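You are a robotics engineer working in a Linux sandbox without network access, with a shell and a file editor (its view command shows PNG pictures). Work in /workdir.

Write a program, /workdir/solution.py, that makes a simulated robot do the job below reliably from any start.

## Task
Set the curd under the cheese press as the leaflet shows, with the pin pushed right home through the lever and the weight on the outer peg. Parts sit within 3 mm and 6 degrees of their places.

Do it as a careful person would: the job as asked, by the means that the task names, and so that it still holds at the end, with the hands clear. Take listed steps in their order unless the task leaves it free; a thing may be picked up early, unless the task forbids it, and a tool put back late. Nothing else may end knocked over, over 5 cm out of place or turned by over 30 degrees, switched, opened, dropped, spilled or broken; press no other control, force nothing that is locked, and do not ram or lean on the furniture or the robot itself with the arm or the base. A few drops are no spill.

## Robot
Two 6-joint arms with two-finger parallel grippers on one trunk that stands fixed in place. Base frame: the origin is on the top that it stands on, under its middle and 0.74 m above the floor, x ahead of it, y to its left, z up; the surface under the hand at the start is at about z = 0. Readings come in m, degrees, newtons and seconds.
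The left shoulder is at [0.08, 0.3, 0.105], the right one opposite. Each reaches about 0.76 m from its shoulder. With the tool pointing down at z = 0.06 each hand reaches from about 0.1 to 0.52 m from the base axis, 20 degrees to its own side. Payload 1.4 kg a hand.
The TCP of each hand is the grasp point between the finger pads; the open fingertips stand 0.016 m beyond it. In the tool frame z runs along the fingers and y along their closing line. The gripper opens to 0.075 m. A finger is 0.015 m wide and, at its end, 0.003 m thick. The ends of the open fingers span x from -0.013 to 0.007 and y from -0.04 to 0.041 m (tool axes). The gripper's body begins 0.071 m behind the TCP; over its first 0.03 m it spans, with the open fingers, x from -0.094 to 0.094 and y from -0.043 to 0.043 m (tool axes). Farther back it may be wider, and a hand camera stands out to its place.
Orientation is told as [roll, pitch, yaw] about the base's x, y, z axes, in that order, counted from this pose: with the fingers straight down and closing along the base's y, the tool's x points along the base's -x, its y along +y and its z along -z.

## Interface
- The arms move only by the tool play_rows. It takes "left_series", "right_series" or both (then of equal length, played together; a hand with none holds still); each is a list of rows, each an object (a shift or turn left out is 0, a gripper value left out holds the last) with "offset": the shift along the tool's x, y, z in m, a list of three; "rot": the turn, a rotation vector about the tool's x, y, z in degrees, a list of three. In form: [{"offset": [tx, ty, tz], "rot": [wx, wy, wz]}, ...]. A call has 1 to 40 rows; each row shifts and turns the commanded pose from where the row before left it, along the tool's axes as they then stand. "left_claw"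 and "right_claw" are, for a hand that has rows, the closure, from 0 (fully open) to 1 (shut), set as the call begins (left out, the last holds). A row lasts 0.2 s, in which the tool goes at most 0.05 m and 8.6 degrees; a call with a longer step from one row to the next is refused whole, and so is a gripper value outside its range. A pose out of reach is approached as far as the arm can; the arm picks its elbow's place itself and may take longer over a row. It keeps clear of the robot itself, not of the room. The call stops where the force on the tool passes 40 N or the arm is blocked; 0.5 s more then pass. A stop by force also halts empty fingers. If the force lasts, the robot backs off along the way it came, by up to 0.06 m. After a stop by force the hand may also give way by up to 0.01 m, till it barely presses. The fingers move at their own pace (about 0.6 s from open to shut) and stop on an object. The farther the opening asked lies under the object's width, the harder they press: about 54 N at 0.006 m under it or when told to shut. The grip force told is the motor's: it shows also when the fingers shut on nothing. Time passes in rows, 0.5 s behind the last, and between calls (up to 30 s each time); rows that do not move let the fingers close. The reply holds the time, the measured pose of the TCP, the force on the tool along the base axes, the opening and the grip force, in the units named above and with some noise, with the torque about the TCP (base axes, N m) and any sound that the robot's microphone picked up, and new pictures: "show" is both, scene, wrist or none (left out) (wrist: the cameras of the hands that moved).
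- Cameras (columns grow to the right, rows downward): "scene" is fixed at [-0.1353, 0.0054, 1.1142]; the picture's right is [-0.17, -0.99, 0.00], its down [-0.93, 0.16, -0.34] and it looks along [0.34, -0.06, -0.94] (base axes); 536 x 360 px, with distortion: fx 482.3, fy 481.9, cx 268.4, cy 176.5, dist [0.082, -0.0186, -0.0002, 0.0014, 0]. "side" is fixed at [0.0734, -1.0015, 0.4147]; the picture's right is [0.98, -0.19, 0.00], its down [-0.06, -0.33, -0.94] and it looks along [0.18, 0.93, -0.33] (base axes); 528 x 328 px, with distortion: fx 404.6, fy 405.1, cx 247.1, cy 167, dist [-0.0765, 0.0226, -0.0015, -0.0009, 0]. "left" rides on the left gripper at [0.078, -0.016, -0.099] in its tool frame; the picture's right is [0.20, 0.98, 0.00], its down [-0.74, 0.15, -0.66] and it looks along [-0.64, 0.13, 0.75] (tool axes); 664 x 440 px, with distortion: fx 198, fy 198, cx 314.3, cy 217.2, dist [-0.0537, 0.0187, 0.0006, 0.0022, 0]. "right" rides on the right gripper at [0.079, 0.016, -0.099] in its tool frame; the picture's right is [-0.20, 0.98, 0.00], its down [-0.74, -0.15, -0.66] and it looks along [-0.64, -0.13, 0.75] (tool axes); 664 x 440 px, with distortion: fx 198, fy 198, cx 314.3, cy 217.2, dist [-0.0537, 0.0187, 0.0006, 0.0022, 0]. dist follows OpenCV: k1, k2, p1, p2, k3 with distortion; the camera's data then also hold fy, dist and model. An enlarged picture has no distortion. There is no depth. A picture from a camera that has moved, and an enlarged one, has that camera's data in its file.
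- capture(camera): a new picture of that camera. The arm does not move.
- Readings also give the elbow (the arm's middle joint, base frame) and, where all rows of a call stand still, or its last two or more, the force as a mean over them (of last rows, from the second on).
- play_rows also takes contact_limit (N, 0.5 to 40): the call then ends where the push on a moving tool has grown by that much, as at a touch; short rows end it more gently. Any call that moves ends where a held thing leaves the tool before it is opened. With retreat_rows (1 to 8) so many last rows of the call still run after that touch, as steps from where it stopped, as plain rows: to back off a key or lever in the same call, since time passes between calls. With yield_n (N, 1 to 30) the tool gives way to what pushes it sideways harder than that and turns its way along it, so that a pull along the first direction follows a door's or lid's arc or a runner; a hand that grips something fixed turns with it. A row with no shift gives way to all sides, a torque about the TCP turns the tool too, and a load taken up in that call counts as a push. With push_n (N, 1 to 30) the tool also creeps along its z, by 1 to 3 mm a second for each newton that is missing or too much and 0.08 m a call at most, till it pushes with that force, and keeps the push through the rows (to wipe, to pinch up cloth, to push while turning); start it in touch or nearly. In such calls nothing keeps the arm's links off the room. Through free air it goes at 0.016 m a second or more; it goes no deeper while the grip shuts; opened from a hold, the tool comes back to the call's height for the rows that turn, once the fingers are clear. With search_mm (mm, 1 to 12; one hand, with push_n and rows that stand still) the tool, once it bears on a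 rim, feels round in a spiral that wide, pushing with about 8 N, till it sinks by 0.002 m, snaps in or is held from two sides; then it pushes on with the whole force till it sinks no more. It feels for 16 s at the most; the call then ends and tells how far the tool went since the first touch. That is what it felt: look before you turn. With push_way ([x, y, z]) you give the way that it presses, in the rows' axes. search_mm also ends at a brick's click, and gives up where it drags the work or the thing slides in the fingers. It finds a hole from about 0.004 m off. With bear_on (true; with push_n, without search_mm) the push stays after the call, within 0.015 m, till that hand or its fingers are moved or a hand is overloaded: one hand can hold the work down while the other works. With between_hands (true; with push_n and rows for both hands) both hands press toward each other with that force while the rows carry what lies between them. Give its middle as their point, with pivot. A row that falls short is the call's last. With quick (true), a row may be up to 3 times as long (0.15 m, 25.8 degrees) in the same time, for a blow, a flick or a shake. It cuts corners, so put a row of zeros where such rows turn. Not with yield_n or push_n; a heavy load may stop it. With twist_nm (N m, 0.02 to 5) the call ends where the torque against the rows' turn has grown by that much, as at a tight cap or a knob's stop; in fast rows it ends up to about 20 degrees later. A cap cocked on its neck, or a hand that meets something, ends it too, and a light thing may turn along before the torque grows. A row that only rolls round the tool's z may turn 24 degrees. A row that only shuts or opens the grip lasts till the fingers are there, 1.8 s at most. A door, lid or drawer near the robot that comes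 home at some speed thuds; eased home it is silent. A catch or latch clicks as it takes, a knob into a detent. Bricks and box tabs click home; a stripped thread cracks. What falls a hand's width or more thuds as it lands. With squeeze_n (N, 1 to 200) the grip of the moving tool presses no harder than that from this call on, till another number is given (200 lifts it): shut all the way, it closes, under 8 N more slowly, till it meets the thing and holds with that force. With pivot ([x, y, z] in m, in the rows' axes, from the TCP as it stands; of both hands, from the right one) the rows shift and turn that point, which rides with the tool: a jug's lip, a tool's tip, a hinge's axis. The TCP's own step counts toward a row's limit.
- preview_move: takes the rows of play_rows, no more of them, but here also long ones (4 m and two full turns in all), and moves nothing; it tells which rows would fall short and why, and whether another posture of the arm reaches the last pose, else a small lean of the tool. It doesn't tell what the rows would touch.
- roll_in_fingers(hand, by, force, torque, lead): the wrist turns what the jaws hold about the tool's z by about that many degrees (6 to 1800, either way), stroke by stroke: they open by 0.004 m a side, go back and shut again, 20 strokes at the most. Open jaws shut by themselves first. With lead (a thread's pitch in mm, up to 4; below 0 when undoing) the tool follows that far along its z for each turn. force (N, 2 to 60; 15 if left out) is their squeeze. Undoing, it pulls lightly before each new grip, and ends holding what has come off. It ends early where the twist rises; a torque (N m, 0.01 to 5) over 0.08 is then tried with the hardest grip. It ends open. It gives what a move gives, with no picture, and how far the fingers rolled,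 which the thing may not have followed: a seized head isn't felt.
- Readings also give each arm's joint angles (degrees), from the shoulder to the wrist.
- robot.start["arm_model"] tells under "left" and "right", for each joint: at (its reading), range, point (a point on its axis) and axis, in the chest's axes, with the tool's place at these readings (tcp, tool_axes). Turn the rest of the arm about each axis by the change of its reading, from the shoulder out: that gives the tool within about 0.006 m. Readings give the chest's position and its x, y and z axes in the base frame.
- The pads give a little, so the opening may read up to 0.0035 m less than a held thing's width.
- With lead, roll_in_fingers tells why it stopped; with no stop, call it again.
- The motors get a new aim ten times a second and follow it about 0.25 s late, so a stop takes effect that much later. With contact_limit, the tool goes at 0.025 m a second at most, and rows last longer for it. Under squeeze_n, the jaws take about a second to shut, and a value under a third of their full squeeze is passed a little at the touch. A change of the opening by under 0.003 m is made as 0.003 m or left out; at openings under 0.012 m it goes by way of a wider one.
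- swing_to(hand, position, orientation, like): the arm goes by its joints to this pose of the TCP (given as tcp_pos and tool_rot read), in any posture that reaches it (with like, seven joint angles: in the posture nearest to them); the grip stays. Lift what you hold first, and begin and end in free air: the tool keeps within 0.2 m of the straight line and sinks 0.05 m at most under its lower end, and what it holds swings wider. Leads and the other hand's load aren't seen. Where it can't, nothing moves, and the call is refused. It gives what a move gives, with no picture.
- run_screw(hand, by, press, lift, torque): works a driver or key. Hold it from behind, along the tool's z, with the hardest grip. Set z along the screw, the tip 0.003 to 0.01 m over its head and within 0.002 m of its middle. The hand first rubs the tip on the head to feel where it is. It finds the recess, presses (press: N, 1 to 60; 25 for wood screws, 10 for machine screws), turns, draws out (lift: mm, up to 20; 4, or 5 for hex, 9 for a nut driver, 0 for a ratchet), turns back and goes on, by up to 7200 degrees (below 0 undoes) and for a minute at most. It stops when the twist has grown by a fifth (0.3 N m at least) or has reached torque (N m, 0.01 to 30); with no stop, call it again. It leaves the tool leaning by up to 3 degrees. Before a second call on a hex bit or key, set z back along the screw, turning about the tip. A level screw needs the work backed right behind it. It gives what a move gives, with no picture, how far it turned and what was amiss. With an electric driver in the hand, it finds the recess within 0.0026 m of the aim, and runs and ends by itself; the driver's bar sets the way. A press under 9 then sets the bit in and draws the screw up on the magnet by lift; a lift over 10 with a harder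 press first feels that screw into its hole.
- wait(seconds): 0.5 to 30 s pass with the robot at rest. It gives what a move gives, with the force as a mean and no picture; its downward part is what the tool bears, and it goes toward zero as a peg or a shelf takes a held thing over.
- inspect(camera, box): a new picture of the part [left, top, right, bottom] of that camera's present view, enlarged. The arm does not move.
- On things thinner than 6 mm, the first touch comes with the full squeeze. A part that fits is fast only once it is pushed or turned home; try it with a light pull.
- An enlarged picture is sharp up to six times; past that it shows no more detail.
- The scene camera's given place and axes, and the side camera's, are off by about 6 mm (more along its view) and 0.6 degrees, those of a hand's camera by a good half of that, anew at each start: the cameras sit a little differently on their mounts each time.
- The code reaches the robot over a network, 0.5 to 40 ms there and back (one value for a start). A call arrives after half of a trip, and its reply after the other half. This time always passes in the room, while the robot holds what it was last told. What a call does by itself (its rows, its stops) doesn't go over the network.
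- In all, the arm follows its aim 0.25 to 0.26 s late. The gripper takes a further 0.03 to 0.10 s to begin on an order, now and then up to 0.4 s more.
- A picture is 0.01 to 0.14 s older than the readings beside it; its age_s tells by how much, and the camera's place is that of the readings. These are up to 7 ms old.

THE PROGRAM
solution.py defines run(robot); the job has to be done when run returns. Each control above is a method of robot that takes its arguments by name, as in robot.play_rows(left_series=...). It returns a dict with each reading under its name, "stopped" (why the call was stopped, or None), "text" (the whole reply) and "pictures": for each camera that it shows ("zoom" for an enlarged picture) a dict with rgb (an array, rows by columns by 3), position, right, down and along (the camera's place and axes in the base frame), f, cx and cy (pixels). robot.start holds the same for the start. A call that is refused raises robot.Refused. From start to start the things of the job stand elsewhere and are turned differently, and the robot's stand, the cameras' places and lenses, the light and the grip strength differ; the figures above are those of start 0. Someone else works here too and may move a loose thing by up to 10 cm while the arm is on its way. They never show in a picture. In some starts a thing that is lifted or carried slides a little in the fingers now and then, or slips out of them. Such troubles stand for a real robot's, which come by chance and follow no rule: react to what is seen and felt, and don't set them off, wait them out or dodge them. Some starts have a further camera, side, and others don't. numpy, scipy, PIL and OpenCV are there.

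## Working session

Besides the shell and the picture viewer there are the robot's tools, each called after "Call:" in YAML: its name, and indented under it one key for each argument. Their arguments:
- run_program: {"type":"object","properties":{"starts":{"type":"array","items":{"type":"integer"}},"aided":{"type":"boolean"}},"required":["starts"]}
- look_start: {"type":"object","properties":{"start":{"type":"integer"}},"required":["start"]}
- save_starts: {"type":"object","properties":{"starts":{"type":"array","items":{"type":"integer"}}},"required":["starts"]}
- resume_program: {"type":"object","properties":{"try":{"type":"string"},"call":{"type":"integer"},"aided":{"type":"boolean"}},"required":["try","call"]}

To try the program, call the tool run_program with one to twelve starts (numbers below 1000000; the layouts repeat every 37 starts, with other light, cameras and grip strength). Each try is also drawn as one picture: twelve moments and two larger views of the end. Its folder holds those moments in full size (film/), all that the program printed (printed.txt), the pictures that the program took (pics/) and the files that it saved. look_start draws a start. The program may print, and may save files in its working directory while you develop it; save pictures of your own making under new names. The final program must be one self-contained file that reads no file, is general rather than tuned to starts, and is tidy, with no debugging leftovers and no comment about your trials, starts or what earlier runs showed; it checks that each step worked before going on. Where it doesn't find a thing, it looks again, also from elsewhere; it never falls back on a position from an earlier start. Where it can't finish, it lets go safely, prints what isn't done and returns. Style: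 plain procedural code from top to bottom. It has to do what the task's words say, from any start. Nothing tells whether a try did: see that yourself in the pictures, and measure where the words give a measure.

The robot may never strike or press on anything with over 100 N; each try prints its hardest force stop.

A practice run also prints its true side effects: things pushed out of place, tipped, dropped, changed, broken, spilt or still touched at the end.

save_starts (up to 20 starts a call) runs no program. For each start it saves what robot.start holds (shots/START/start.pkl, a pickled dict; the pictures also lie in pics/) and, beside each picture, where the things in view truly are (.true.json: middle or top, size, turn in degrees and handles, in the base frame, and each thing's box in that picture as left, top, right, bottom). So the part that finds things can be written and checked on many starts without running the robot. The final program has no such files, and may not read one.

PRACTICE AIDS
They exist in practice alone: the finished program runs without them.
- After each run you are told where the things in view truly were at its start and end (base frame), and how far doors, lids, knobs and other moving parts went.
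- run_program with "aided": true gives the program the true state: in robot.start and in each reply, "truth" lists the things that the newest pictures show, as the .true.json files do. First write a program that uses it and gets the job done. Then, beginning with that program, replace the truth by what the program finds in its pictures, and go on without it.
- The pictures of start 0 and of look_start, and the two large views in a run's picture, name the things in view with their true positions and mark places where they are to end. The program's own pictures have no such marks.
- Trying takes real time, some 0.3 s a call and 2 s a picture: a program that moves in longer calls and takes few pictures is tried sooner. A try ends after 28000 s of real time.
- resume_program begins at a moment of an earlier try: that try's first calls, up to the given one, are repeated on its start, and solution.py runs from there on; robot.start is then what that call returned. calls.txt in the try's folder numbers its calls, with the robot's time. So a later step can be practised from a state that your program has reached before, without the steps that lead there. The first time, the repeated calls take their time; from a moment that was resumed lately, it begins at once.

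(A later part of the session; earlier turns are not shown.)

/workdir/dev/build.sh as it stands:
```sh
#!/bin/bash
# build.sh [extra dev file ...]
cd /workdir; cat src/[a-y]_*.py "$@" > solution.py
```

```bash
cd /workdir && cat src/e_motion.py src/f_search.py
```

```text
# ---------------------------------------------------------------- moving

JOINT_REACH = np.array([0.35, 0.45, 0.4, 0.27, 0.2, 0.15])
JOINT_SIGNS = {hand: np.array([sign, 1, 1, 1, sign, sign]) for hand, sign in zip(HANDS, (-1, 1))}
READY = np.radians([0, -20, 90, 60, 0, 0])
# The way from ready to leaning back out of the scene camera's view; its rows straddle the base axis.
LEANING_BACK = np.linspace(READY, np.radians([0, -65, 52, 70, 0, 0]), 13)


def note_readings(cell, reply):
    for hand, arm in cell["arms"].items():
        if hand + "_tcp_pos" in reply:
            arm.update(read=read_tool(reply, hand), gap=reply[hand + "_finger_gap"], force=np.array(reply[hand + "_contact_force"]))
            rough = np.radians(np.delete(reply[hand + "_joint angles"], 2) - (0, 0, 0, 0, 90, 0)) * JOINT_SIGNS[hand]
            exact = solve_joints(hand, arm["read"])
            arm["q"] = exact if abs(exact - rough).max() < DEG else rough


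def play(cell, arm, tools, **options):
    """Take the tool through poses, given as the arm reads them. Tells why it stopped, if it did."""
    tools = np.concatenate([[arm["read"]], tools])
    rows = [dict(offset=step[:3].tolist(), rot=np.degrees(step[3:]).tolist()) for step in untwist(inverse(tools[:-1]) @ tools[1:])]
    for first in range(0, len(rows), 40):
        reply = cell["robot"].play_rows(**{arm["hand"] + "_series": rows[first:first + 40]}, **options)
        note_readings(cell, reply)
        if reply["stopped"]:
            return reply["stopped"]
    return None


def play_joints(cell, arm, corners, pace=0.04, **options):
    """Go along straight lines in joint space, at most the pace in a row, easing in and out."""
    corners = np.vstack([arm["q"], corners])
    fine = np.vstack([np.linspace(a, b, 40)[1:] for a, b in zip(corners, corners[1:])])
    fine = np.vstack([arm["q"], fine])
    tools = link_frames(arm["hand"], fine)[-1]
    steps = untwist(inverse(tools[:-1]) @ tools[1:])
    effort = np.maximum(np.linalg.norm(steps[:, :3], axis=1) / pace, np.linalg.norm(steps[:, 3:], axis=1) / min(7.5 * DEG, 4 * pace))
    effort = np.r_[0, np.cumsum(effort + 1e-9)]
    beats = np.arange(int(effort[-1]) + 3)
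    speeds = np.minimum(np.minimum(beats + 1, beats[::-1] + 1) / 3, 1)
    marks = np.cumsum(speeds) / speeds.sum() * effort[-1]
    rows = np.stack([np.interp(marks, effort, joint) for joint in fine.T], -1)
    return play(cell, arm, link_frames(arm["hand"], rows)[-1], **options)


def lean_over(cell, arm, postures):
    for _ in range(4):
        nearest = abs(postures - arm["q"])[:, 1:4].sum(1).argmin()
        if nearest == len(postures) - 1:
            return
        play(cell, arm, link_frames(arm["hand"], postures[nearest:])[-1])
    raise Trouble(f"the {arm['hand']} arm does not lean over")


def joint_distance(a, b):
    return np.linalg.norm((a - b) * JOINT_REACH, axis=-1)


def lift_toward_ready(q, share):
    return q + share * (READY - q) * (0, 1, 1, 1, 1, 0)


def find_path(cell, arm, goal):
    """Corners of a short way through joint space that keeps clear of everything."""
    solids, ends = obstacles(cell, arm), np.array([arm["q"], goal])
    margin = 18 * MM if arm["calibrated"] else 45 * MM
    at_ends = clearance(arm, ends, solids)

    def free(q):
        need = np.minimum(at_ends - 3 * MM + 0.2 * joint_distance(q[:, None], ends), margin).min(1)
        return (clearance(arm, q, solids) > need) & (joint_room(arm, q) > min(2 * DEG, joint_room(arm, ends).min() - DEG))

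    between = [ends[0] + share * (ends[1] - ends[0]) for share in (0, 0.25, 0.5, 0.75, 1)]
    raised = [joints_for(arm, shift(rise * Z) @ true_frames(arm, q)[-1]) for q in between for rise in (0.03, 0.06, 0.1, 0.15)]
    folded = np.array([lift_toward_ready(q, share) for q in between for share in (0.15, 0.3, 0.5, 0.75, 1)])
    scattered = np.repeat(folded, 4, 0) + cell["dice"].normal(0, 20 * DEG, (4 * len(folded), 6))
    nodes = np.vstack([raised, folded, scattered])
    nodes = nodes[joint_room(arm, nodes) > 3 * DEG]
    nodes = np.vstack([ends, nodes[free(nodes)]])
    lengths = joint_distance(nodes[:, None], nodes) + 0.02
    checked = set()
    for _ in range(400):
        before = dijkstra(lengths, indices=1, return_predecessors=True)[1]
        if before[0] < 0:
            break
        route = [0]
        while route[-1] != 1:
            route.append(before[route[-1]])
        for a, b in zip(route, route[1:]):
            if (a, b) not in checked and not free(np.linspace(nodes[a], nodes[b], 2 + int(lengths[a, b] / 0.012))).all():
                lengths[a, b] = lengths[b, a] = 0
                break
            checked.add((a, b))
        else:
            return nodes[route[1:]]
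    raise Trouble(f"the {arm['hand']} arm has no free way")


def travel(cell, arm, goal):
    """Go through free air to a posture."""
    if arm["q"][1] < -35 * DEG and joint_room(arm, arm["q"]) < -0.2:
        lean_over(cell, arm, LEANING_BACK[::-1])
    for _ in range(3):
        stopped = play_joints(cell, arm, find_path(cell, arm, goal), 0.025 if arm["held"] else 0.04)
        if stopped:
            raise Trouble(stopped)
        if joint_distance(arm["q"], goal) < 0.03:
            return
    raise Trouble(f"the {arm['hand']} arm does not get where it should")


def park(cell, arm):
    if joint_distance(arm["q"], LEANING_BACK[-1]) > 0.05:
        travel(cell, arm, READY)
        lean_over(cell, arm, LEANING_BACK)


def glide(cell, arm, tool, pace=0.012, **options):
    """Move the tool along a straight line. Tells why it stopped, if it did."""
    start = tool_pose(arm)
    gap = gap_between(start, tool)
    count = int(max(np.linalg.norm(gap[:3]) / pace, np.linalg.norm(gap[3:]) / (4 * DEG))) + 1
    q = joints_for(arm, nudged(start, np.linspace(0, 1, count + 1)[1:, None] * gap))
    if joint_room(arm, q).min() < -DEG:
        raise Trouble(f"out of the {arm['hand']} arm's reach")
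    return play(cell, arm, link_frames(arm["hand"], q)[-1], **options)


def miss(frame, goal):
    """How far a pose is from its goal, counting a degree as a millimetre."""
    gap = gap_between(frame, goal)
    return np.linalg.norm(np.r_[gap[:3], gap[3:] * MM / DEG])


def settle(cell, arm, tool, tolerance):
    """Bring the tool to a pose through free air, correcting for what the soft joints leave over."""
    for _ in range(5):
        if miss(tool_pose(arm), tool) < tolerance:
            break
        stopped = glide(cell, arm, tool)
        if stopped:
            raise Trouble(stopped)
    say("settle", np.round(gap_between(tool_pose(arm), tool) * UNITS, 2), _)  #dbg


def feel_to(cell, arm, tool, limit, pace=0.004):
    """Move in a straight line until the pose is reached or something is in the way. Gives the distance left."""
    left = np.inf
    for _ in range(4):
        stopped = glide(cell, arm, tool, pace, contact_limit=limit)
        before, left = left, np.linalg.norm(gap_between(tool_pose(arm), tool)[:3])
        say("feel", np.round(gap_between(tool_pose(arm), tool) * UNITS, 1), arm["force"], stopped)  #dbg
        if not stopped or left < MM or left > before - 1.5 * MM:
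            break
    return left


def set_fingers(cell, arm, gap, squeeze=30):
    closure = {arm["hand"] + "_claw": float(np.clip(1 - gap / OPEN, 0, 1))}
    play(cell, arm, np.array([arm["read"]] * (2 if gap else 4)), squeeze_n=squeeze, **closure)


# ---------------------------------------------------------------- finding things in a view

# Ranges of brightness, red over green and green over blue, as logarithms relative to the bare table.
COLOURS = {"wood": ((-1.6, 0.14, 0.14), (0.6, 0.42, 0.5)), "brass": ((-1.5, 0.05, 0.45), (0.8, 0.5, 1.8)),
           "orange": ((-1, 0.35, 0.42), (0.4, 0.6, 0.8)), "red": ((-1.5, 0.5, -0.25), (0.4, 2, 0.3)),
           "cream": ((0, -0.1, 0.03), (1.4, 0.1, 0.16)), "white": ((0.15, -0.14, -0.14), (1.4, 0.08, 0.08)),
           "grey": ((-2.5, -0.1, -0.12), (1.2, 0.12, 0.1)), "black": ((-3, -0.12, -0.14), (-0.25, 0.12, 0.08))}
ANY_WAY, FACING = np.arange(0, 360, 20) * DEG, np.arange(-110, -69, 20) * DEG


def lying(name, rot=np.eye(4), lift=0.0, spins=(0,)):
    """Poses of a thing, turned so and resting at that height, with its first solid over the origin."""
    key = (rot @ BODIES[name]["solids"][0]["at"])[:3, 3]
    rest = shift((-key[0], -key[1], lift - carry(rot, BODIES[name]["skin"])[:, 2].min())) @ rot
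    return [turn(2, spin) @ rest for spin in spins]


USUAL_LIES = {name: lying(name) for name in ("dish", "mould", "follower", "rod", "weight", "slate")}
USUAL_LIES.update({name: lying(name, spins=FACING) for name in ("press", "leaflet", "cheeses")})
USUAL_LIES.update({name: lying(name, spins=ANY_WAY) for name in ("lever rest", "pin rest")})
USUAL_LIES["rod rest"] = lying("rod rest", spins=ANY_WAY[:5])
USUAL_LIES["curd"] = lying("curd") + lying("curd", lift=7 * MM) + lying("curd", turn(1, 13 * DEG), spins=ANY_WAY[::3])
USUAL_LIES["pin"] = lying("pin", turn(1, 96 * DEG), spins=ANY_WAY)
USUAL_LIES["lever"] = sum([lying("lever", turn(1, tilt * DEG), lift * MM, ANY_WAY) for tilt, lift in ((0, 0), (0, 14), (-5, 0), (5, 0))], [])


def set_tone(view, others):
    """Take the bare table's colour as the view's reference."""
    height, width = view["rgb"].shape[:2]
    pixel = grid(np.linspace(5, width - 5, 30), np.linspace(5, height - 5, 20))
    eye, rays = view["at"][:3, 3], rays_through(view, pixel)
    points = eye - rays * eye[2] / np.minimum(rays[:, 2:], -1e-3)
    bare = in_picture(view, pixel) & (abs(points[:, :2] - (0.3, 0)) < (0.4, 0.65)).all(1) & in_sight(eye, points, others + view["hiders"])
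    tone = cv2.GaussianBlur(view["log"], (0, 0), 1.2) - np.median(sample(view["log"], pixel[bare] if bare.sum() > 10 else pixel), axis=0)
    view["tone"] = np.dstack([tone.mean(2), -np.diff(tone, axis=2)])


def colour_mask(view, colour):
    if colour not in view["cache"]:
        view["cache"][colour] = cv2.inRange(view["tone"], *COLOURS[colour]).astype(np.float32) / 255
    return view["cache"][colour]


def colour_match(view, shape, frame, others):
    """The share of a shape's visible surface that has its colours, and the share of it that is visible."""
    eye, corners = view["at"][:3, 3], pixels(view, carry(frame, shape["skin"]))
    pixel = grid(*np.linspace(corners.min(0), corners.max(0), 36).T)
    rays = rays_through(view, pixel)
    depths = np.array([ray_depth(solid, eye, rays, 0.5 * MM) for solid in placed(shape["solids"], frame)])
    hit = np.isfinite(depths.min(0))
    pixel, nearest = pixel[hit], depths.argmin(0)[hit]
    shown = in_picture(view, pixel) & in_sight(eye, eye + rays[hit] * (depths.min(0)[hit, None] - 2 * MM), others + view["hiders"])
    right = [sample(colour_mask(view, solid["colour"]), pixel[shown & (nearest == k)])
             for k, solid in enumerate(shape["solids"]) if solid["colour"]]
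    right = np.concatenate(right)
    return right.sum() / max(len(right), 1), shown.sum() / max(len(shown), 1)


def scan(view, shape, seed, frames, others, blur):
    """How well the shape's edges match the view at each of the poses near the seed."""
    points, _, normal, weight = outline(view, shape, seed, others)
    if len(points) < 8:
        return np.zeros(len(frames))
    few = np.linspace(0, len(points) - 1, min(len(points), 70)).round().astype(int)
    pixel = pixels(view, carry(frames @ inverse(seed), points[few]))
    return edge_match(view, pixel, normal[few], blur / pixel_size(view, points.mean(0))) @ weight[few] / max(weight[few].sum(), 20)


def spun(shape, seed, places, step, half_turn):
    """The seed pose moved to each of the places, and spun a little about its first solid."""
    key = (seed @ shape["solids"][0]["at"])[:3, 3] * (1, 1, 0)
    reach = np.linalg.norm((carry(seed, shape["skin"]) - key)[:, :2], axis=1).max()
    spins = turn(2, span(half_turn, 1.5 * step / reach)) @ shift(-key) @ seed
    return (shift(np.pad(places, ((0, 0), (0, 1))))[:, None] @ spins).reshape(-1, 4, 4)


def backdrop(view, points, others):
    """A discount for points that show against a known thing, whose edges may deceive."""
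    eye = view["at"][:3, 3]
    behind = eye + (points - eye) * (eye[2] - MM) / np.maximum(eye[2] - points[:, 2:], 0.02)
    return np.where(in_sight(eye, behind, others + view["hiders"]), 1, 0.7)


def candidates(view, name, lies, places, others, step):
    """The best-matching poses, spread over the places, where the thing's colour shows."""
    shape, eye = BODIES[name], view["at"][:3, 3]
    key_solid = shape["solids"][0]
    mask = cv2.blur(colour_mask(view, key_solid["colour"]), (9, 9))
    found, free = [], {}
    for lie in lies:
        height = round((lie @ key_solid["at"])[2, 3], 3)
        if height not in free:
            keys = np.pad(places, ((0, 0), (0, 1)), constant_values=height)
            keys = keys[(sample(mask, pixels(view, keys)) > 0.4) & in_picture(view, pixels(view, keys))]
            keys = keys[in_sight(eye, keys, others + view["hiders"], -2 * MM)]
            free[height] = keys[:, :2], backdrop(view, keys, others)
        spots, discount = free[height]
        patches = spots // (0.2 * eye[2]) @ (1, 1000)
        for patch in np.unique(patches):
            here = patches == patch
            seed = shift(np.r_[spots[here].mean(0), 0]) @ lie
            frames = spun(shape, seed, spots[here], step, 9 * DEG * (len(lies) > 1))
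            scores = scan(view, shape, seed, frames, others, 0.7 * step).reshape(here.sum(), -1) * discount[here, None]
            found.append((scores.max(), frames[scores.argmax()]))
    found.sort(key=lambda item: -item[0])
    return [frame for _, frame in found[:40] if not overlaps(name, frame, others)][:8]


def merit(view, name, frame, others, share):
    """How sure it is that the thing lies so, from 0 to 1."""
    shape = BODIES[name]
    colours, shown = colour_match(view, shape, frame, others)
    edges = scan(view, shape, frame, frame[None], others, MM)[0]
    discount = backdrop(view, carry(frame, shape["skin"]), others).mean()
    return (share + max(edges, 0)) / 2 * min(1, 0.2 + 1.3 * colours) * min(1, 0.3 + 0.9 * shown) * discount


def overlaps(name, frame, others):
    """Whether a thing would be partly inside another."""
    skin = carry(frame, BODIES[name]["skin"])
    near = [solid for solid in others if distance_to(solid, frame[:3, 3]) < 2 * BODIES[name]["size"]]
    depth = np.min([distance_to(solid, skin) for solid in near] + [np.ones(len(skin))], axis=0)
    return depth.min() < -6 * MM or (depth < -0.5 * MM).mean() > 0.15


def search(view, name, lies, places, others, step):
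    """The likeliest pose of a thing that lies in one of these ways at one of the places, and its merit."""
    shape, best = BODIES[name], (0, None)
    for frame in candidates(view, name, lies, places, others, step):
        key = (frame @ shape["solids"][0]["at"])[:2, 3]
        frames = spun(shape, frame, key + grid(span(step, step / 3), span(step, step / 3)), step / 3, 2 * DEG)
        frame = frames[scan(view, shape, frame, frames, others, step / 4).argmax()]
        prior = frame, spread((5 * MM, 5 * MM, 1.5 * MM), np.array([2, 2, 5]) * DEG)
        frame, _, share = fit_pose(shape, frame, [view], others, prior, (2 * MM, 1.5 * MM, MM))
        best = max(best, (merit(view, name, frame, others, share), frame), key=lambda item: item[0])
    return best
```

```bash
cd /workdir && cat src/g_survey.py src/h_hand.py
```

```text
# ---------------------------------------------------------------- the scene camera

SEARCH_ORDER = ("leaflet", "cheeses", "dish", "curd", "lever", "follower", "pin", "slate", "weight", "mould",
                "pin rest", "rod rest", "lever rest", "rod")
FOUND = 0.38
# The room that the arms may use, about the press.
WALLS = [block((450, -900, 0), (650, 900, 900)), block((-700, 680, 0), (650, 900, 900)), block((-700, -950, 0), (650, -750, 900))]


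def robot_solids(cell):
    return TRUNK + [solid for arm in cell["arms"].values() for solid in arm_solids(arm)]


def table_places(step):
    return grid(np.arange(-0.02, 0.7, step), np.arange(-0.68, 0.68, step))


def scene_view(cell):
    """The table as the scene camera shows it, joined from enlarged pictures."""
    robot, picture = cell["robot"], cell["robot"].start["pictures"]["scene"]
    view = make_view(picture, cell["scene"], [])
    pixel = pixels(view, np.pad(table_places(0.02), ((0, 0), (0, 1))))
    pixel = pixel[in_picture(view, pixel)]
    size = np.array(picture["rgb"].shape[1::-1])
    tile = size * 1.1 * MM / pixel_size(view, 0.3 * X)
    low, high = pixel.min(0), pixel.max(0)
    counts = np.ceil((high - low) / tile / 0.95).astype(int)
    tiles = []
    for corner in grid(*[np.linspace(low[k], high[k] - tile[k], counts[k]) for k in (0, 1)]):
        if ((pixel > corner) & (pixel < corner + tile)).all(1).sum() > 3:
            box = np.r_[corner - 4, corner + tile + 4].clip(0, np.tile(size, 2)).round().astype(int).tolist()
            tiles.append(robot.inspect(camera="scene", box=box)["pictures"]["zoom"])
    view = plan_view(tiles, cell["scene"], robot_solids(cell))
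    set_tone(view, thing_solids(cell))
    return view


def levelled(frame):
    """The pose set upright on the table."""
    return shift(frame[:3, 3] * (1, 1, 0)) @ turn(2, np.arctan2(frame[1, 0], frame[0, 0]))


def find_press(cell, view):
    """Find the press, and correct the scene camera so that the press stands level and the arms' feet are where they belong."""
    worth, press = search(view, "press", USUAL_LIES["press"], table_places(0.008), [], 0.008)
    if worth < 0.25:
        raise Trouble("the press is not to be seen")
    prior = press, spread((0.01, 0.01, 0.015), np.array([0.7, 0.7, 3]) * DEG)
    press = fit_pose(BODIES["press"], press, [view], [], prior, np.array([4, 3, 2, 2, 1, 1]) * MM)[0]
    mend = levelled(press) @ inverse(press)
    level = dict(view, at=mend @ view["at"], hiders=[solid for arm in cell["arms"].values() for solid in arm_solids(arm)])
    frames = spun(FEET, np.eye(4), (0.06, 0.3) + grid(span(0.045, 0.003), span(0.045, 0.003)), 0.003, 2 * DEG)
    feet = frames[scan(level, FEET, np.eye(4), frames, [], 2 * MM).argmax()]
    feet, _, share = fit_pose(FEET, feet, [level], [], (feet, spread((0.01, 0.01, 1e-5), (1e-5, 1e-5, DEG))), np.array([3, 2, 1]) * MM)
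    if share > 0.4:
        mend = inverse(feet) @ mend
    view["at"], cell["scene"] = mend @ view["at"], mend @ cell["scene"]
    cell["things"]["press"] = levelled(mend @ press)
    cell["walls"] = placed(WALLS, shift(cell["things"]["press"][:3, 3]))


def find_things(cell, view, names):
    for name in names:
        cell["things"].pop(name, None)
    for name in names:
        step = 0.003 if name == "rod" else 0.004
        worth, frame = search(view, name, USUAL_LIES[name], table_places(step), thing_solids(cell), step)
        cell.setdefault("worth", {})[name] = worth  #dbg
        if worth > FOUND:
            cell["things"][name] = frame


def survey(cell):
    """Lean both arms back, and find all that is not yet in the press."""
    for arm in cell["arms"].values():
        park(cell, arm)
    view = scene_view(cell)
    if "press" not in cell["things"]:
        find_press(cell, view)
    find_things(cell, view, [name for name in SEARCH_ORDER if name not in cell["fitted"]])
    say("survey", {k: round(float(v), 2) for k, v in cell["worth"].items()})  #dbg
    snap("survey", view, cell["things"])  #dbg


# ---------------------------------------------------------------- the hands' cameras

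CLEAR_RAY = unit(np.array([0, -0.4, 1]))


def hand_view(cell, arm, points):
    """A picture from a hand's camera, enlarged so that it just shows the points."""
    lens, at = cell["robot"].start["pictures"][arm["hand"]], tool_pose(arm) @ camera_mount(arm)
    local = carry(inverse(at), points)
    flat = (local[:, :2] / np.maximum(local[:, 2:], 0.02)).clip(-1.8, 1.8)
    matrix = np.array([[lens["f"], 0, lens["cx"]], [0, lens["f"], lens["cy"]], [0, 0, 1]])
    size = np.array(lens["rgb"].shape[1::-1])
    pixel = cv2.projectPoints(np.pad(flat, ((0, 0), (0, 1)), constant_values=1), 0 * X, 0 * X, matrix, np.array(lens["dist"]))[0]
    pixel = pixel[:, 0].clip(0, size)
    half = size / 2 * np.clip(((np.ptp(pixel, axis=0) + 16) / size).max(), 1 / 6, 1)
    middle = ((pixel.min(0) + pixel.max(0)) / 2).clip(half, size - half)
    box = np.r_[middle - half, middle + half].round().astype(int).tolist()
    picture = cell["robot"].inspect(camera=arm["hand"], box=box)["pictures"]["zoom"]
    hiders = TRUNK + list(COLUMNS.values()) + placed(gripper_solids(max(arm["gap"], 0)), tool_pose(arm))
    return make_view(picture, at, hiders)


def surroundings(name, frame, margin):
    """Points that take in a thing with a margin round it."""
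    return (carry(frame, BODIES[name]["skin"])[:, None] + margin * np.vstack([np.eye(3), -np.eye(3)])).reshape(-1, 3)


def visible_others(cell, arm, name):
    held = placed(BODIES[arm["held"]]["solids"], tool_pose(arm) @ arm["grip"]) if arm["held"] not in (None, name) else []
    return thing_solids(cell, [name]) + held


def spread_at(frame, source, covariance):
    """Covariance of a pose that hangs rigidly on another with this covariance."""
    lever = np.eye(6)
    lever[:3, 3:] = np.cross(frame[:3, 3] - source[:3, 3], np.eye(3))
    return lever @ covariance @ lever.T


def camera_spread(view, frame, along, about):
    """Covariance of a thing's apparent pose, from that of the camera."""
    return spread_at(frame, view["at"], spread(along, about))


def sight_press(cell, arm, view, roughly):
    """Where the press appears to be in a hand's view, what the view tells of that, and the share of its edges found."""
    shape, press, others = BODIES["press"], cell["things"]["press"], visible_others(cell, arm, "press")
    if not roughly:
        prior = press, camera_spread(view, press, 1.2 * MM, 0.3 * DEG)
        return fit_pose(shape, press, [view], others, prior, np.array([4, 2.5, 1.5, 1, 1]) * MM)
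    turns = np.pad(grid(span(8, 0.7), span(8, 0.7), span(7.5, 1.5)) * DEG, ((0, 0), (3, 0)))
    frames = view["at"] @ twist(turns) @ inverse(view["at"]) @ press
    frame = frames[scan(view, shape, press, frames, [], 3 * MM).argmax()]
    prior = frame, camera_spread(view, frame, 15 * MM, 3 * DEG)
    return fit_pose(shape, frame, [view], [], prior, np.array([10, 7, 5, 3, 2, 1.5, 1, 1]) * MM)


def fit_errors(arm, press):
    """The arm's errors that best explain all its sightings of the press."""
    q, seen, weights = [np.array(column) for column in zip(*arm["sightings"])]

    def misfits(scaled):
        trial = dict(arm, errors=USUAL_ERRORS + scaled * ERROR_SPREAD, load=0)
        gaps = gap_between(press, true_frames(trial, q)[-1] @ camera_mount(trial) @ seen)
        return np.r_[(weights @ gaps[..., None]).ravel(), scaled]

    best = least_squares(misfits, (arm["errors"] - USUAL_ERRORS) / ERROR_SPREAD, loss="soft_l1", f_scale=2, max_nfev=15)
    arm["errors"] = USUAL_ERRORS + best.x * ERROR_SPREAD
    say("  misfit", np.round(np.linalg.norm(best.fun[:-24].reshape(-1, 6), axis=1), 1))  #dbg


def lookouts(cell, arm, point, near, far):
    """Free postures in which the hand's camera has the point in clear view."""
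    toward = np.arctan2(*(point - SHOULDER[arm["hand"]])[1::-1])
    q = cell["dice"].uniform([-55, -25, 35, 105, -45, -85], [55, 70, 145, 180, 45, 85], (30000, 6)) * DEG + (toward, 0, 0, 0, 0, 0)
    q[:, 3] -= q[:, 1] + q[:, 2]
    q = q[joint_room(arm, q) > 8 * DEG]
    cameras = true_frames(arm, q)[-1] @ camera_mount(arm)
    local = carry(inverse(cameras), [point])[:, 0]
    distance = np.linalg.norm(local, axis=1)
    good = (unit(local) @ CLEAR_RAY > 0.95) & (distance > near) & (distance < far) & (cameras[:, 2, 3] - point[2] > 0.5 * distance)
    q = q[good][:300]
    return q[clearance(arm, q, obstacles(cell, arm)) > (0.03 if arm["calibrated"] else 0.055)]


def calibrate(cell, arm):
    """Look at the press from postures as unlike each other as can be, and fit the arm's errors to what is seen."""
    press = cell["things"]["press"]
    middle = press[:3, 3] + 0.05 * Z
    options = lookouts(cell, arm, middle, 0.2, max(0.36, 0.75 * np.linalg.norm(middle - SHOULDER[arm["hand"]])))
    visited = [np.r_[np.median(options[:, 0]), READY[1:]]]
    for _ in range(14):
        unlike = np.linalg.norm((options[:, None] - visited) * (1.3, 1, 1, 1.3, 1.3, 0.8), axis=2).min(1)
        goal = options[unlike.argmin() if len(visited) == 1 else unlike.argmax()]
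        visited.append(goal)
        travel(cell, arm, goal)
        view = hand_view(cell, arm, surroundings("press", press, 0.04 if len(arm["sightings"]) < 3 else 0.015))
        frame, told, share = sight_press(cell, arm, view, True)
        say("calibrate", arm["hand"], np.degrees(arm["q"]).round(), np.round(gap_between(press, frame) * UNITS, 1), round(share, 2))  #dbg
        snap("cal", view, {"press": frame}, q=arm["q"])  #dbg
        if share > 0.5:
            doubt = np.linalg.inv(told + np.eye(6)) + camera_spread(view, frame, 0.3 * MM, 0.08 * DEG)
            arm["sightings"].append((arm["q"], inverse(view["at"]) @ frame, np.linalg.inv(np.linalg.cholesky(doubt))))
            fit_errors(arm, press)
        if len(arm["sightings"]) == 9:
            break
    if len(arm["sightings"]) < 4:
        raise Trouble(f"the {arm['hand']} hand's camera does not make out the press")
    arm["calibrated"] = True
    say("errors", np.round(arm["errors"] * np.r_[[1 / DEG] * 12, UNITS, UNITS], 2))  #dbg


def tidy_pose(name, frame):
    """A turned part's pose with its y axis level, and quite upright if it nearly is."""
    if name == "lever":
        return frame
    axis, middle = frame[:3, 2], BODIES[name]["middle"]
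    if abs(axis[2]) > np.cos(3 * DEG):
        axis = Z * np.sign(axis[2])
    rot = turn(2, np.arctan2(axis[1], axis[0])) @ turn(1, np.arccos(axis[2]))
    return shift(carry(frame, [middle])[0]) @ rot @ shift(-middle)


def refit(view, name, frame, others):
    """Fit a thing anew that is about where it was thought to be. Gives its merit and pose."""
    shape = BODIES[name]
    middle = frame @ shift(shape["middle"])
    nudges = grid(span(0.01, 0.002), span(0.01, 0.002), span(0.014, 0.007), [0], [0], span(3 * DEG, 1.5 * DEG) if name in ("lever", "pin") else [0])
    frames = nudged(middle, nudges) @ shift(-shape["middle"])
    frames = frames[carry(frames, shape["skin"][::7])[..., 2].min(1) > -5 * MM]
    scores = scan(view, shape, frame, frames, others, 1.5 * MM) - 4 * abs(frames[:, 2, 3] - frame[2, 3])
    fits = []
    for height in np.unique(frames[:, 2, 3].round(4)):
        level = np.flatnonzero(frames[:, 2, 3].round(4) == height)
        start = frames[level[scores[level].argmax()]]
        prior = start, spread_at(start, start @ shift(shape["middle"]), spread((5 * MM, 5 * MM, 3 * MM), 3 * DEG))
        fitted, _, share = fit_pose(shape, start, [view], others, prior, np.array([4, 3, 2, 1.5, 1, 0.7]) * MM)
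        fits.append((merit(view, name, fitted, others, share), fitted))
    return max(fits, key=lambda fit: fit[0])


def look_again(cell, arm, name):
    """Update a loose part's pose with the hand's camera, looking round about if it has been moved. Tells if it was still there."""
    frame, others = cell["things"][name], visible_others(cell, arm, name)
    view = hand_view(cell, arm, surroundings(name, frame, 0.02))
    set_tone(view, thing_solids(cell))
    worth, found = refit(view, name, frame, others)
    say("look", name, round(worth, 2), np.round(gap_between(frame, found) * UNITS, 1), np.round(carry(found, [BODIES[name]["middle"]])[0] * 1000, 1))  #dbg
    snap("look_" + name, view, {name: found})  #dbg
    there = worth > FOUND
    if not there:
        view = hand_view(cell, arm, surroundings(name, frame, 0.13))
        set_tone(view, others)
        places = table_places(0.003)
        places = places[np.linalg.norm(places - frame[:2, 3], axis=1) < 0.15]
        worth, found = search(view, name, USUAL_LIES[name], places, others, 0.003)
        say("look wide", name, round(worth, 2))  #dbg
        snap("wide_" + name, view, {name: found})  #dbg
        if worth < FOUND:
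            del cell["things"][name]
            raise Trouble(f"the {name} is not where it was")
    cell["things"][name] = tidy_pose(name, found)
    return there


def measure_grip(cell, arm):
    """Find how the held part sits in the fingers, where it may have slid or swung."""
    name, tool = arm["held"], tool_pose(arm)
    shape, guess, others = BODIES[name], tool @ arm["grip"], thing_solids(cell)
    view = hand_view(cell, arm, surroundings(name, guess, 0.01))
    pads = tool @ shift((0, 0, 0.009))
    slips = grid(span(0.01, 0.002), [0], span(0.01, 0.002), [0], span(20 * DEG, 1.2 * MM / shape["size"]), [0])
    frames = pads @ twist(slips) @ inverse(pads) @ guess
    scores = scan(view, shape, guess, frames, others, 1.2 * MM) - np.linalg.norm(slips * (4, 0, 4, 0, 0.2, 0), axis=1)
    start = frames[scores.argmax()]
    doubt = spread(np.array([3, 1.5, 3]) * MM, np.array([3 if name == "dish" else 1, 4, 1]) * DEG, tool[:3, :3])
    frame, _, share = fit_pose(shape, start, [view], others, (start, spread_at(start, pads, doubt)), np.array([3, 2, 1.5, 1, 0.7, 0.5]) * MM)
    say("grip", name, round(share, 2), np.round(untwist(inverse(pads) @ frame @ inverse(guess) @ pads) * UNITS, 1), arm["gap"])  #dbg
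    snap("grip_" + name, view, {name: frame}, tool=tool)  #dbg
    if share < 0.4:
        raise Trouble(f"the {name} is not in the fingers as it should be")
    arm["grip"] = inverse(tool) @ frame


def sight_on_press(cell, arm, name, doubt):
    """Where a thing on the press appears to this arm, and the share of its edges found. Its stored pose is updated."""
    press, frame = cell["things"]["press"], cell["things"][name]
    view = hand_view(cell, arm, surroundings("press", press, 0.005))
    seen, told, share = sight_press(cell, arm, view, False)
    say("press", round(share, 2), np.round(gap_between(press, seen) * UNITS, 1))  #dbg
    snap("press", view, {"press": seen}, q=arm["q"])  #dbg
    if name == "press":
        return seen, share
    mend = seen @ inverse(press)
    left = np.linalg.inv(told + np.linalg.inv(camera_spread(view, press, 1.2 * MM, 0.3 * DEG))) + camera_spread(view, press, 0.2 * MM, 0.05 * DEG)
    view = hand_view(cell, arm, surroundings(name, mend @ frame, 0.008))
    others = placed(thing_solids(cell, [name]), mend) + visible_others(dict(cell, things={}), arm, name)
    prior = mend @ frame, spread_at(frame, press, left) + doubt
    found, _, share = fit_pose(BODIES[name], mend @ frame, [view], others, prior, np.array([3, 2, 1.5, 1, 0.7]) * MM)
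    say("on press", name, round(share, 2), np.round(gap_between(mend @ frame, found) * UNITS, 1), np.round(untwist(inverse(seen) @ found) * UNITS, 1))  #dbg
    snap("on_" + name, view, {**{n: mend @ cell["things"][n] for n in cell["fitted"]}, name: found, "press": seen})  #dbg
    cell["things"][name] = inverse(mend) @ found
    return found, share
```

```bash
cd /workdir && cat src/i_plan.py src/j_steps.py src/y_debug.py dev/x4.py dev/load.py dev/sn.py
```

```text
# ---------------------------------------------------------------- the parts, and how to hold them

def part(host, seat, entry, width, squeeze, mass, holds):
    """A part goes into its seat on the host over the last stretch (entry) of its way there.

    A hold is a point of the part and how far up the fingers it lies; the first is the best. All in mm.
    """
    grips, merits = [], []
    for rank, (*point, depth) in enumerate(holds):
        pad = np.array([1.25 - depth / 2, 0, 16 - depth]) * MM
        for lean in np.arange(-170, 181, 10) * DEG:
            grips.append(shift(np.array(point) * MM) @ turn(1, np.pi - lean) @ shift(-pad))
            merits.append(-0.1 * rank)
    return dict(host=host, seat=seat, entry=entry * MM, width=width * MM, squeeze=squeeze, mass=mass,
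                grips=np.array(grips), merits=np.array(merits))


PARTS = {
    "dish": part("press", shift(20 * MM * Z), 6, 3, 30, 0.1, [(0, 48.7, 15, 7), (0, -48.7, 15, 7)]),
    "mould": part("dish", shift(3 * MM * Z), 19, 60, 25, 0.1, [(0, 0, 54, 10)]),
    "curd": part("mould", shift(2 * MM * Z), 68, 50.4, 4, 0.1, [(0, 0, 41, 6)]),
    "follower": part("mould", shift(50 * MM * Z), 20, 24, 30, 0.03, [(0, 0, 29, 7)]),
    "rod": part("follower", shift(22 * MM * Z), 14, 24, 30, 0.08, [(0, 0, 41, 8), (0, 0, 41, 5)]),
    "lever": part("press", shift(HINGE), 30, 14, 50, 0.1, [(100, 0, 2, 8), (100, 0, 4, 6), (80, 0, 2, 8), (120, 0, 2, 8)]),
    "pin": part("press", shift(HINGE - 19.5 * MM * Y) @ turn(0, -np.pi / 2), 47, 19.6, 60, 0.03, [(0, 0, -11, 7), (0, 0, -11, 4), (0, 0, -12, 2.5)]),
    "weight": part("lever", shift((PEGS[1], 0, 14 * MM)), 16, 45, 60, 0.5, [(0, 0, 29, 10), (0, 0, 35, 7)]),
}
PARTS["lever"].update(grips=np.concatenate([PARTS["lever"]["grips"], PARTS["lever"]["grips"] @ turn(2, np.pi)]),
                      merits=np.tile(PARTS["lever"]["merits"], 2))
SPINS = {name: turn(2, np.arange(0, 1 if name == "lever" else 360, 15) * DEG) for name in PARTS}
HOVER = 12 * MM
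STANDOFF = 60 * MM


def opening(name):
    return min(OPEN, PARTS[name]["width"] + 13 * MM)


def way_out(name, seat):
    """The direction in which a part leaves its seat."""
    return -seat[:3, 2] if name == "pin" else seat[:3, 2]


def rate_routes(cell, arm, name, routes):
    """How comfortable it is for the arm to pass through each row of tool poses; -inf if it cannot."""
    q = joints_for(arm, routes)
    room = joint_room(arm, q).min(-1)
    scores, able = np.full(room.shape, -np.inf), room > 3 * DEG
    if able.any():
        solids = TRUNK + cell["walls"] + [COLUMNS[hand] for hand in HANDS if hand != arm["hand"]] + thing_solids(cell, [name])
        frames = true_frames(arm, q[able].reshape(-1, 6))
        balls = gripper_balls(opening(name))[len(PALM_BALLS):]
        fingers = hand_clearance(arm, frames, balls, solids).reshape(able.sum(), -1).min(1)
        rest = np.minimum(link_clearance(arm, frames, solids), hand_clearance(arm, frames, PALM_BALLS, solids)).reshape(able.sum(), -1).min(1)
        ease = np.minimum(room[able] / (15 * DEG), 1) + np.minimum(fingers / (4 * MM), 1) + np.minimum(rest / 0.025, 1)
        strain = abs(q[able][:, 0, 4:] * (0.15, 0.08)).sum(1) + 0.3 * abs(np.arccos(-routes[able][:, 0, 2, 2]) - 20 * DEG)
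        scores[able] = np.where((fingers > 0.8 * MM) & (rest > 7 * MM), ease - strain, -np.inf)
    return scores


def on_table_ratings(cell, arm, name, frame, grips):
    """Ratings (grips x spins) for taking a part from this pose or setting it down there, and the tool poses."""
    tools = frame @ SPINS[name] @ grips[:, None]
    routes = np.stack([tools, tools @ shift(-0.02 * Z), tools @ shift(-STANDOFF * Z), shift(0.04 * Z) @ tools], 2)
    return rate_routes(cell, arm, name, routes) - abs(tools[..., 2, 1]) * (3 if abs(frame[2, 2]) < 0.7 else 0), tools


def seat_ratings(cell, arm, name, seat, grips):
    """Ratings (grips x spins) for putting a part into its seat, and the tool poses at which it would sit there."""
    tools, out = seat @ SPINS[name] @ grips[:, None], way_out(name, seat)
    lowest = shift(out * (38 * MM if name == "curd" else 0)) @ tools
    routes = np.stack([lowest, lowest @ shift(-0.02 * Z), lowest @ shift(-0.045 * Z), shift(out * (PARTS[name]["entry"] + HOVER)) @ tools], 2)
    return rate_routes(cell, arm, name, routes), tools


def seat_of(cell, name):
    return cell["things"][PARTS[name]["host"]] @ PARTS[name]["seat"]


def usable_grips(name):
    """The grips in which only the fingers' pads meet the part, and their merits."""
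    grips, merits = PARTS[name]["grips"], PARTS[name]["merits"]
    balls, solids = gripper_balls(opening(name)), placed(BODIES[name]["solids"], shift(Z))
    free = np.min([ball_clearance(carry(shift(Z) @ grips @ shift(-back * Z), balls[:, :3]), balls[:, 3], solids) for back in (0, 0.02)], axis=0)
    return grips[free > 1.5 * MM], merits[free > 1.5 * MM]


def plan_move(cell, arm, name, spot, nearby=False):
    """The best way for an arm to take a part and put it into its seat, or down at a spot: rating, grip and tool pose."""
    grips, merits = usable_grips(name)
    taking, tools = on_table_ratings(cell, arm, name, cell["things"][name], grips)
    putting = on_table_ratings(cell, arm, name, spot, grips) if spot is not None else seat_ratings(cell, arm, name, seat_of(cell, name), grips)
    scores = taking + (putting[0].max(1) + merits)[:, None]
    if nearby:
        scores = scores - 0.4 * (np.linalg.norm(gap_between(tools, tool_pose(arm))[..., 3:], axis=-1) > 8 * DEG)
    best = np.unravel_index(scores.argmax(), scores.shape)
    return scores[best], grips[best[0]], tools[best]


# ---------------------------------------------------------------- the steps

def approach(cell, arm, name, spot):
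    """Bring the open hand over a part and look at it, until it lies as expected. Gives the tool pose for taking it."""
    if arm["gap"] < OPEN - 3 * MM:
        set_fingers(cell, arm, OPEN)
    tool = None
    for _ in range(6):
        there = tool is not None and look_again(cell, arm, name)
        rating, _, aim = plan_move(cell, arm, name, spot, tool is not None)
        say("plan", name, arm["hand"], round(rating, 2), np.degrees(joints_for(arm, aim)).round())  #dbg
        if rating == -np.inf:
            raise Trouble(f"the {name} cannot be taken as it lies")
        if there and miss(aim, tool) < 16 * MM:
            return aim
        tool = aim
        travel(cell, arm, joints_for(arm, tool @ shift(-STANDOFF * Z)))
    raise Trouble(f"the {name} is never where it is expected")


def take(cell, arm, name, spot):
    tool = approach(cell, arm, name, spot)
    if opening(name) < OPEN:
        set_fingers(cell, arm, opening(name))
    settle(cell, arm, tool @ shift(-0.035 * Z), 0.8 * MM)
    if feel_to(cell, arm, tool, 14, 0.005) > 4 * MM:
        raise Trouble(f"the fingers met something on their way to the {name}")
    set_fingers(cell, arm, 0, PARTS[name]["squeeze"])
    say("closed", name, arm["gap"], np.round(gap_between(tool_pose(arm), tool) * UNITS, 1))  #dbg
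    if not -5 * MM < arm["gap"] - PARTS[name]["width"] < 3 * MM:
        raise Trouble(f"the fingers did not close on the {name} as they should")
    grip = inverse(tool_pose(arm)) @ cell["things"].pop(name)
    grip[1, 3] = (inverse(tool) @ tool_pose(arm) @ grip)[1, 3]
    arm.update(held=name, grip=grip, load=PARTS[name]["mass"])
    stopped = glide(cell, arm, shift(0.04 * Z) @ tool, 0.008)
    if stopped:
        raise Trouble(stopped)
    measure_grip(cell, arm)


def aim_at_seat(cell, arm, name, seat):
    """The tool pose that puts the held part into the seat with the least turn of the tool."""
    tool = tool_pose(arm)
    spins = turn(2, np.arange(0, 0.1 if name == "lever" else 360, 0.25) * DEG)
    tools = seat @ spins @ inverse(arm["grip"])
    return tools[(tools[:, :3, :3] * tool[:3, :3]).sum((1, 2)).argmax()]


def let_go(cell, arm):
    """Open the fingers a little, draw them off the part, and open them wide."""
    name = arm["held"]
    cell["things"][name] = tool_pose(arm) @ arm["grip"]
    set_fingers(cell, arm, opening(name))
    arm.update(held=None, load=0)
    glide(cell, arm, tool_pose(arm) @ shift(-0.045 * Z), 0.008)
    set_fingers(cell, arm, OPEN)


def put_in(cell, arm, name):
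    """Carry the held part to its seat, line it up by sight and slide it in."""
    host, entry = PARTS[name]["host"], PARTS[name]["entry"]
    seat = seat_of(cell, name)
    ratings, tools = seat_ratings(cell, arm, name, seat, inverse(arm["grip"])[None])
    say("seat", round(ratings.max(), 2))  #dbg
    if ratings.max() == -np.inf:
        raise Trouble(f"the {name} cannot be put in as it is held")
    out = way_out(name, seat)
    hover = shift(out * (entry + HOVER)) @ tools[0, ratings.argmax()]
    travel(cell, arm, joints_for(arm, hover))
    seat = sight_on_press(cell, arm, host, spread(np.array([0.6, 0.6, 0.3]) * MM, 0.3 * DEG))[0] @ PARTS[name]["seat"]
    measure_grip(cell, arm)
    tool, out = aim_at_seat(cell, arm, name, seat), way_out(name, seat)
    settle(cell, arm, shift(out * (entry + 4 * MM)) @ tool, 0.4 * MM)
    short = {"curd": 38 * MM, "pin": -2 * MM}.get(name, 0.3 * MM)
    left = feel_to(cell, arm, shift(out * short) @ tool, 30 if name == "pin" else 12)
    let_go(cell, arm)
    cell["things"][name] = seat_of(cell, name)
    sight_on_press(cell, arm, name, spread(2 * MM, 2 * DEG))
    cell["fitted"].append(name)


import pickle, time  #dbg
UNITS = np.array([1e3] * 3 + [1 / DEG] * 3)  #dbg
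SNAPS = [0]  #dbg
np.set_printoptions(suppress=True, linewidth=200)  #dbg
def say(*a):  #dbg
    with open("log.txt", "a") as f: print(*a, file=f)  #dbg
def snap(tag, view, things, **more):  #dbg
    SNAPS[0] += 1  #dbg
    pickle.dump(dict({k: view[k] for k in ("rgb", "f", "centre", "at", "hiders")}, things=dict(things), **more), open(f"v{SNAPS[0]:03d}_{tag}.pkl", "wb"))  #dbg
    say(f"[v{SNAPS[0]:03d}_{tag}]")  #dbg
def run(robot):
    cell=dict(robot=robot,things={},fitted=[],walls=[],dice=np.random.default_rng(0),scene=camera_pose(robot.start['pictures']['scene']),
      arms={h:dict(hand=h,errors=USUAL_ERRORS.copy(),load=0,held=None,calibrated=False,sightings=[]) for h in HANDS})
    note_readings(cell,robot.start)
    for arm in cell['arms'].values():
        play_joints(cell,arm,[lift_toward_ready(arm['q'],1),READY])
    survey(cell)
    for name in PARTS:
        say('=====',name)
        arm=max(cell['arms'].values(),key=lambda a:plan_move(cell,a,name,None)[0])
        for o in cell['arms'].values():
            if o is not arm: park(cell,o)
        if not arm['calibrated']: calibrate(cell,arm)
        take(cell,arm,name,None); put_in(cell,arm,name)
        pickle.dump({k:v for k,v in cell.items() if k!='robot'},open(f'cell_{name}.pkl','wb'))
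    for o in cell['arms'].values(): park(cell,o)
import glob, pickle, sys, time
for _f in sorted(glob.glob('/workdir/src/[a-y]_*.py')): exec(compile(open(_f).read(), _f, 'exec'))
from show import sheet
from tl import truth
np.set_printoptions(precision=2,suppress=True,linewidth=170)
def draw(v, shape, frame, others=[], scale=1, img=None, col=(0,255,0)):
    im = cv2.resize(v['rgb'], None, fx=scale, fy=scale, interpolation=cv2.INTER_CUBIC) if img is None else img
    _, u, n, w = outline(v, shape, frame, others)
    for a, b, s in zip(u, n, w):
        p = (a + 0.5) * scale - 0.5; t = np.array([b[1], -b[0]]) * 1.5
        cv2.line(im, tuple(np.round((p - t) * 8).astype(int)), tuple(np.round((p + t) * 8).astype(int)), col if s==1 else (0, 200, 255), 1, cv2.LINE_AA, 3)
    return im
def mask(v, solids, img=None):
    H,W=v['rgb'].shape[:2]; u=grid(np.arange(H),np.arange(W))[:,::-1]; r=rays_through(v,u); e=v['at'][:3,3]
    d=np.array([ray_depth(s,e,r) for s in solids]); m=np.where(np.isfinite(d.min(0)),d.argmin(0)+1,0).reshape(H,W)
    im=(v['rgb'] if img is None else img).copy(); b=(m!=np.roll(m,1,0))|(m!=np.roll(m,1,1)); im[b]=(0,255,0); return im
def start(s): return pickle.load(open(f'/workdir/shots/{s}/start.pkl','rb'))
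def snapv(f):
    d=pickle.load(open(f,'rb')); v=make_view(dict(rgb=d['rgb'],f=d['f'],cx=d['centre'][0],cy=d['centre'][1]),d['at'],d['hiders']); return d,v
def rundir(s,k=-1): return sorted(glob.glob(f'/workdir/runs/*_start{s}'))[k]
def snapim(f,scale=1):
    d,v=snapv(f); img=cv2.resize(v['rgb'],None,fx=scale,fy=scale,interpolation=cv2.INTER_CUBIC)
    for n,T in d['things'].items():
        if T is not None: draw(v,BODIES[n],T,thing_solids(d,[n]),scale=scale,img=img)
    return img
from load import *
# sn.py start[:k] cols width pattern...
a=sys.argv[1].split(':'); d=rundir(a[0],int(a[1]) if len(a)>1 else -1); fs=[f for p in sys.argv[4:] for f in sorted(glob.glob(f'{d}/v*{p}*.pkl'))]
sheet([snapim(f) for f in fs],'a',cols=int(sys.argv[2]),w=int(sys.argv[3]),labels=[f.split('/')[-1][1:-4] for f in fs])
```

```bash
cd /workdir && cat dev/t_plan.py dev/surv.py dev/t_search.py dev/tl.py dev/show.py; ls /tmp/cell*.pkl; ls runs/011_start8 | head -30; dev/build.sh dev/x4.py; python -c "import ast;ast.parse(open('solution.py').read())"
```

```text
from load import *
def say(*a): print(*a)
for s in map(int,sys.argv[1:]):
    cell=pickle.load(open(f'/tmp/cell{s}.pkl','rb')); cell['walls']=placed(WALLS,shift(cell['things']['press'][:3,3])); out=[]; t0=time.time()
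    for n in PARTS:
        cell['things'][n]=tidy_pose(n,cell['things'][n]); o=n+':'
        for h,arm in cell['arms'].items():
            r,g,T=plan_move(cell,arm,n,None); o+=' %s %.1f'%(h[0],r)+(' (%.0f)'%np.degrees(np.arctan2(g[0,2],-g[2,2])) if r>-9 else '')
        out.append(o); cell['things'][n]=seat_of(cell,n)
    print(s,'; '.join(out),'%.0fs'%(time.time()-t0))
from load import *
def survey_data(s):
    f=sorted(glob.glob(f'/workdir/runs/*_start{s}/survey.pkl'))[-1]
    d=pickle.load(open(f,'rb'))
    arms={h:dict(hand=h,errors=USUAL_ERRORS.copy(),load=0,held=None,gap=OPEN,q=d['q'][h]) for h in HANDS}
    hid=TRUNK+[x for a in arms.values() for x in arm_solids(a)]
    return d,plan_view(d['tiles'],camera_pose(d['pic']),hid)
TN={'dish':'whey dish','mould':'cheese mould','curd':'cheese curd','follower':'wooden follower','rod':'push rod','lever':'press lever','pin':'pivot pin','weight':'iron weight','slate':'curd slate','lever rest':'lever rest','pin rest':'pin rest','rod rest':'rod rest','leaflet':'leaflet','cheeses':'ripening slats'}
def true_pose(s,n):
    t=truth(s).get(TN[n])
    if t is None: return None
    R=turn(2,t['yaw']*DEG)
    if n=='pin': R=R@turn(0,-98*DEG)
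    T=R.copy(); m=BODIES[n]['middle']
    if n=='cheeses': m=np.array([0,0,0.007])
    if n=='leaflet': m=np.array([0,0.0965,0.133])
    T[:3,3]=np.array(t['centre'])-R[:3,:3]@m
    return T
from surv import *
for s in map(int,sys.argv[1:]):
    t0=time.time(); d,v=survey_data(s); set_tone(v,[]); img=v['rgb'].copy(); out=[]
    cell=dict(things={},scene=camera_pose(d['pic']),arms={h:dict(hand=h,errors=USUAL_ERRORS.copy(),load=0,held=None,gap=OPEN,q=d['q'][h]) for h in HANDS})
    find_press(cell,v); find_things(cell,v,SEARCH_ORDER)
    for n in SEARCH_ORDER:
        T=cell['things'].get(n); G=true_pose(s,n); e='-'
        if T is not None:
            draw(v,BODIES[n],T,thing_solids(cell,[n]),img=img)
            if G is not None: e='%.0f'%(1000*np.linalg.norm(carry(T,BODIES[n]['middle'][None])-carry(G,BODIES[n]['middle'][None])))
        out.append(f'{n[:7]} {cell["worth"][n]:.2f} e{e};')
    print(s,(cell['things']['press'][:2,3]*1000).round(1),*out,'%.0fs'%(time.time()-t0),flush=True)
    cv2.imwrite(f'/workdir/pics/s{s}.png',img[50:850,100:1450,::-1])
    pickle.dump(cell,open(f'/tmp/cell{s}.pkl','wb'))
import json,glob,os
def truth(s):
    d={}
    for f in glob.glob(f'/workdir/shots/{s}/pics/*.true.json'):
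        for t in json.load(open(f))['things']:
            d[t['name']]=t
    return d
if __name__=='__main__':
    for n in ['whey dish','cheese mould','cheese curd','wooden follower','push rod','press lever','pivot pin','iron weight']:
        print(n)
        for s in range(20):
            t=truth(s).get(n)
            print('  ',s,*( [t['centre'],t['size'] if s==0 or t['size']!=p else '',t['yaw'],t['tilt'],t['foot_top_z']] if t else ['-']), end=';' if s%2==0 else '\n')
            if t: p=t['size']
    print(set(k for s in range(20) for k in truth(s)))
import cv2, numpy as np
def sheet(ims, name, cols=3, w=None, labels=None):
    out=[]
    w=w or ims[0].shape[1]; h=int(round(w*max(i.shape[0]/i.shape[1] for i in ims)))
    for k,im in enumerate(ims):
        s=w/im.shape[1]
        t=cv2.resize(im,None,fx=s,fy=s,interpolation=cv2.INTER_AREA if s<1 else cv2.INTER_CUBIC)
        c=np.zeros((h,w,3),np.uint8); c[:min(h,t.shape[0]),:min(w,t.shape[1])]=t[:h,:w]
        cv2.putText(c,str(labels[k] if labels else k),(4,18),0,0.6,(255,255,0),2); out.append(c)
    while len(out)%cols: out.append(np.zeros_like(out[0]))
    cv2.imwrite('/workdir/pics/'+name+'.png',np.vstack([np.hstack(out[i:i+cols]) for i in range(0,len(out),cols)])[:,:,::-1])
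/tmp/cell0.pkl
/tmp/cell1.pkl
/tmp/cell2.pkl
/tmp/cell3.pkl
/tmp/cell4.pkl
/tmp/cell5.pkl
/tmp/cell6.pkl
/tmp/cell7.pkl
/tmp/cell8.pkl
/tmp/cell9.pkl
calls.txt
cell.pkl
film
film.png
log.txt
pics
printed.txt
solution.py
v001_survey.pkl
v002_cal.pkl
v003_cal.pkl
v004_cal.pkl
v005_cal.pkl
v006_cal.pkl
v007_cal.pkl
v008_cal.pkl
v009_cal.pkl
v010_cal.pkl
v011_cal.pkl
v012_cal.pkl
v013_cal.pkl
v014_cal.pkl
v015_cal.pkl
v016_cal.pkl
v017_cal.pkl
v018_cal.pkl
v019_cal.pkl
```

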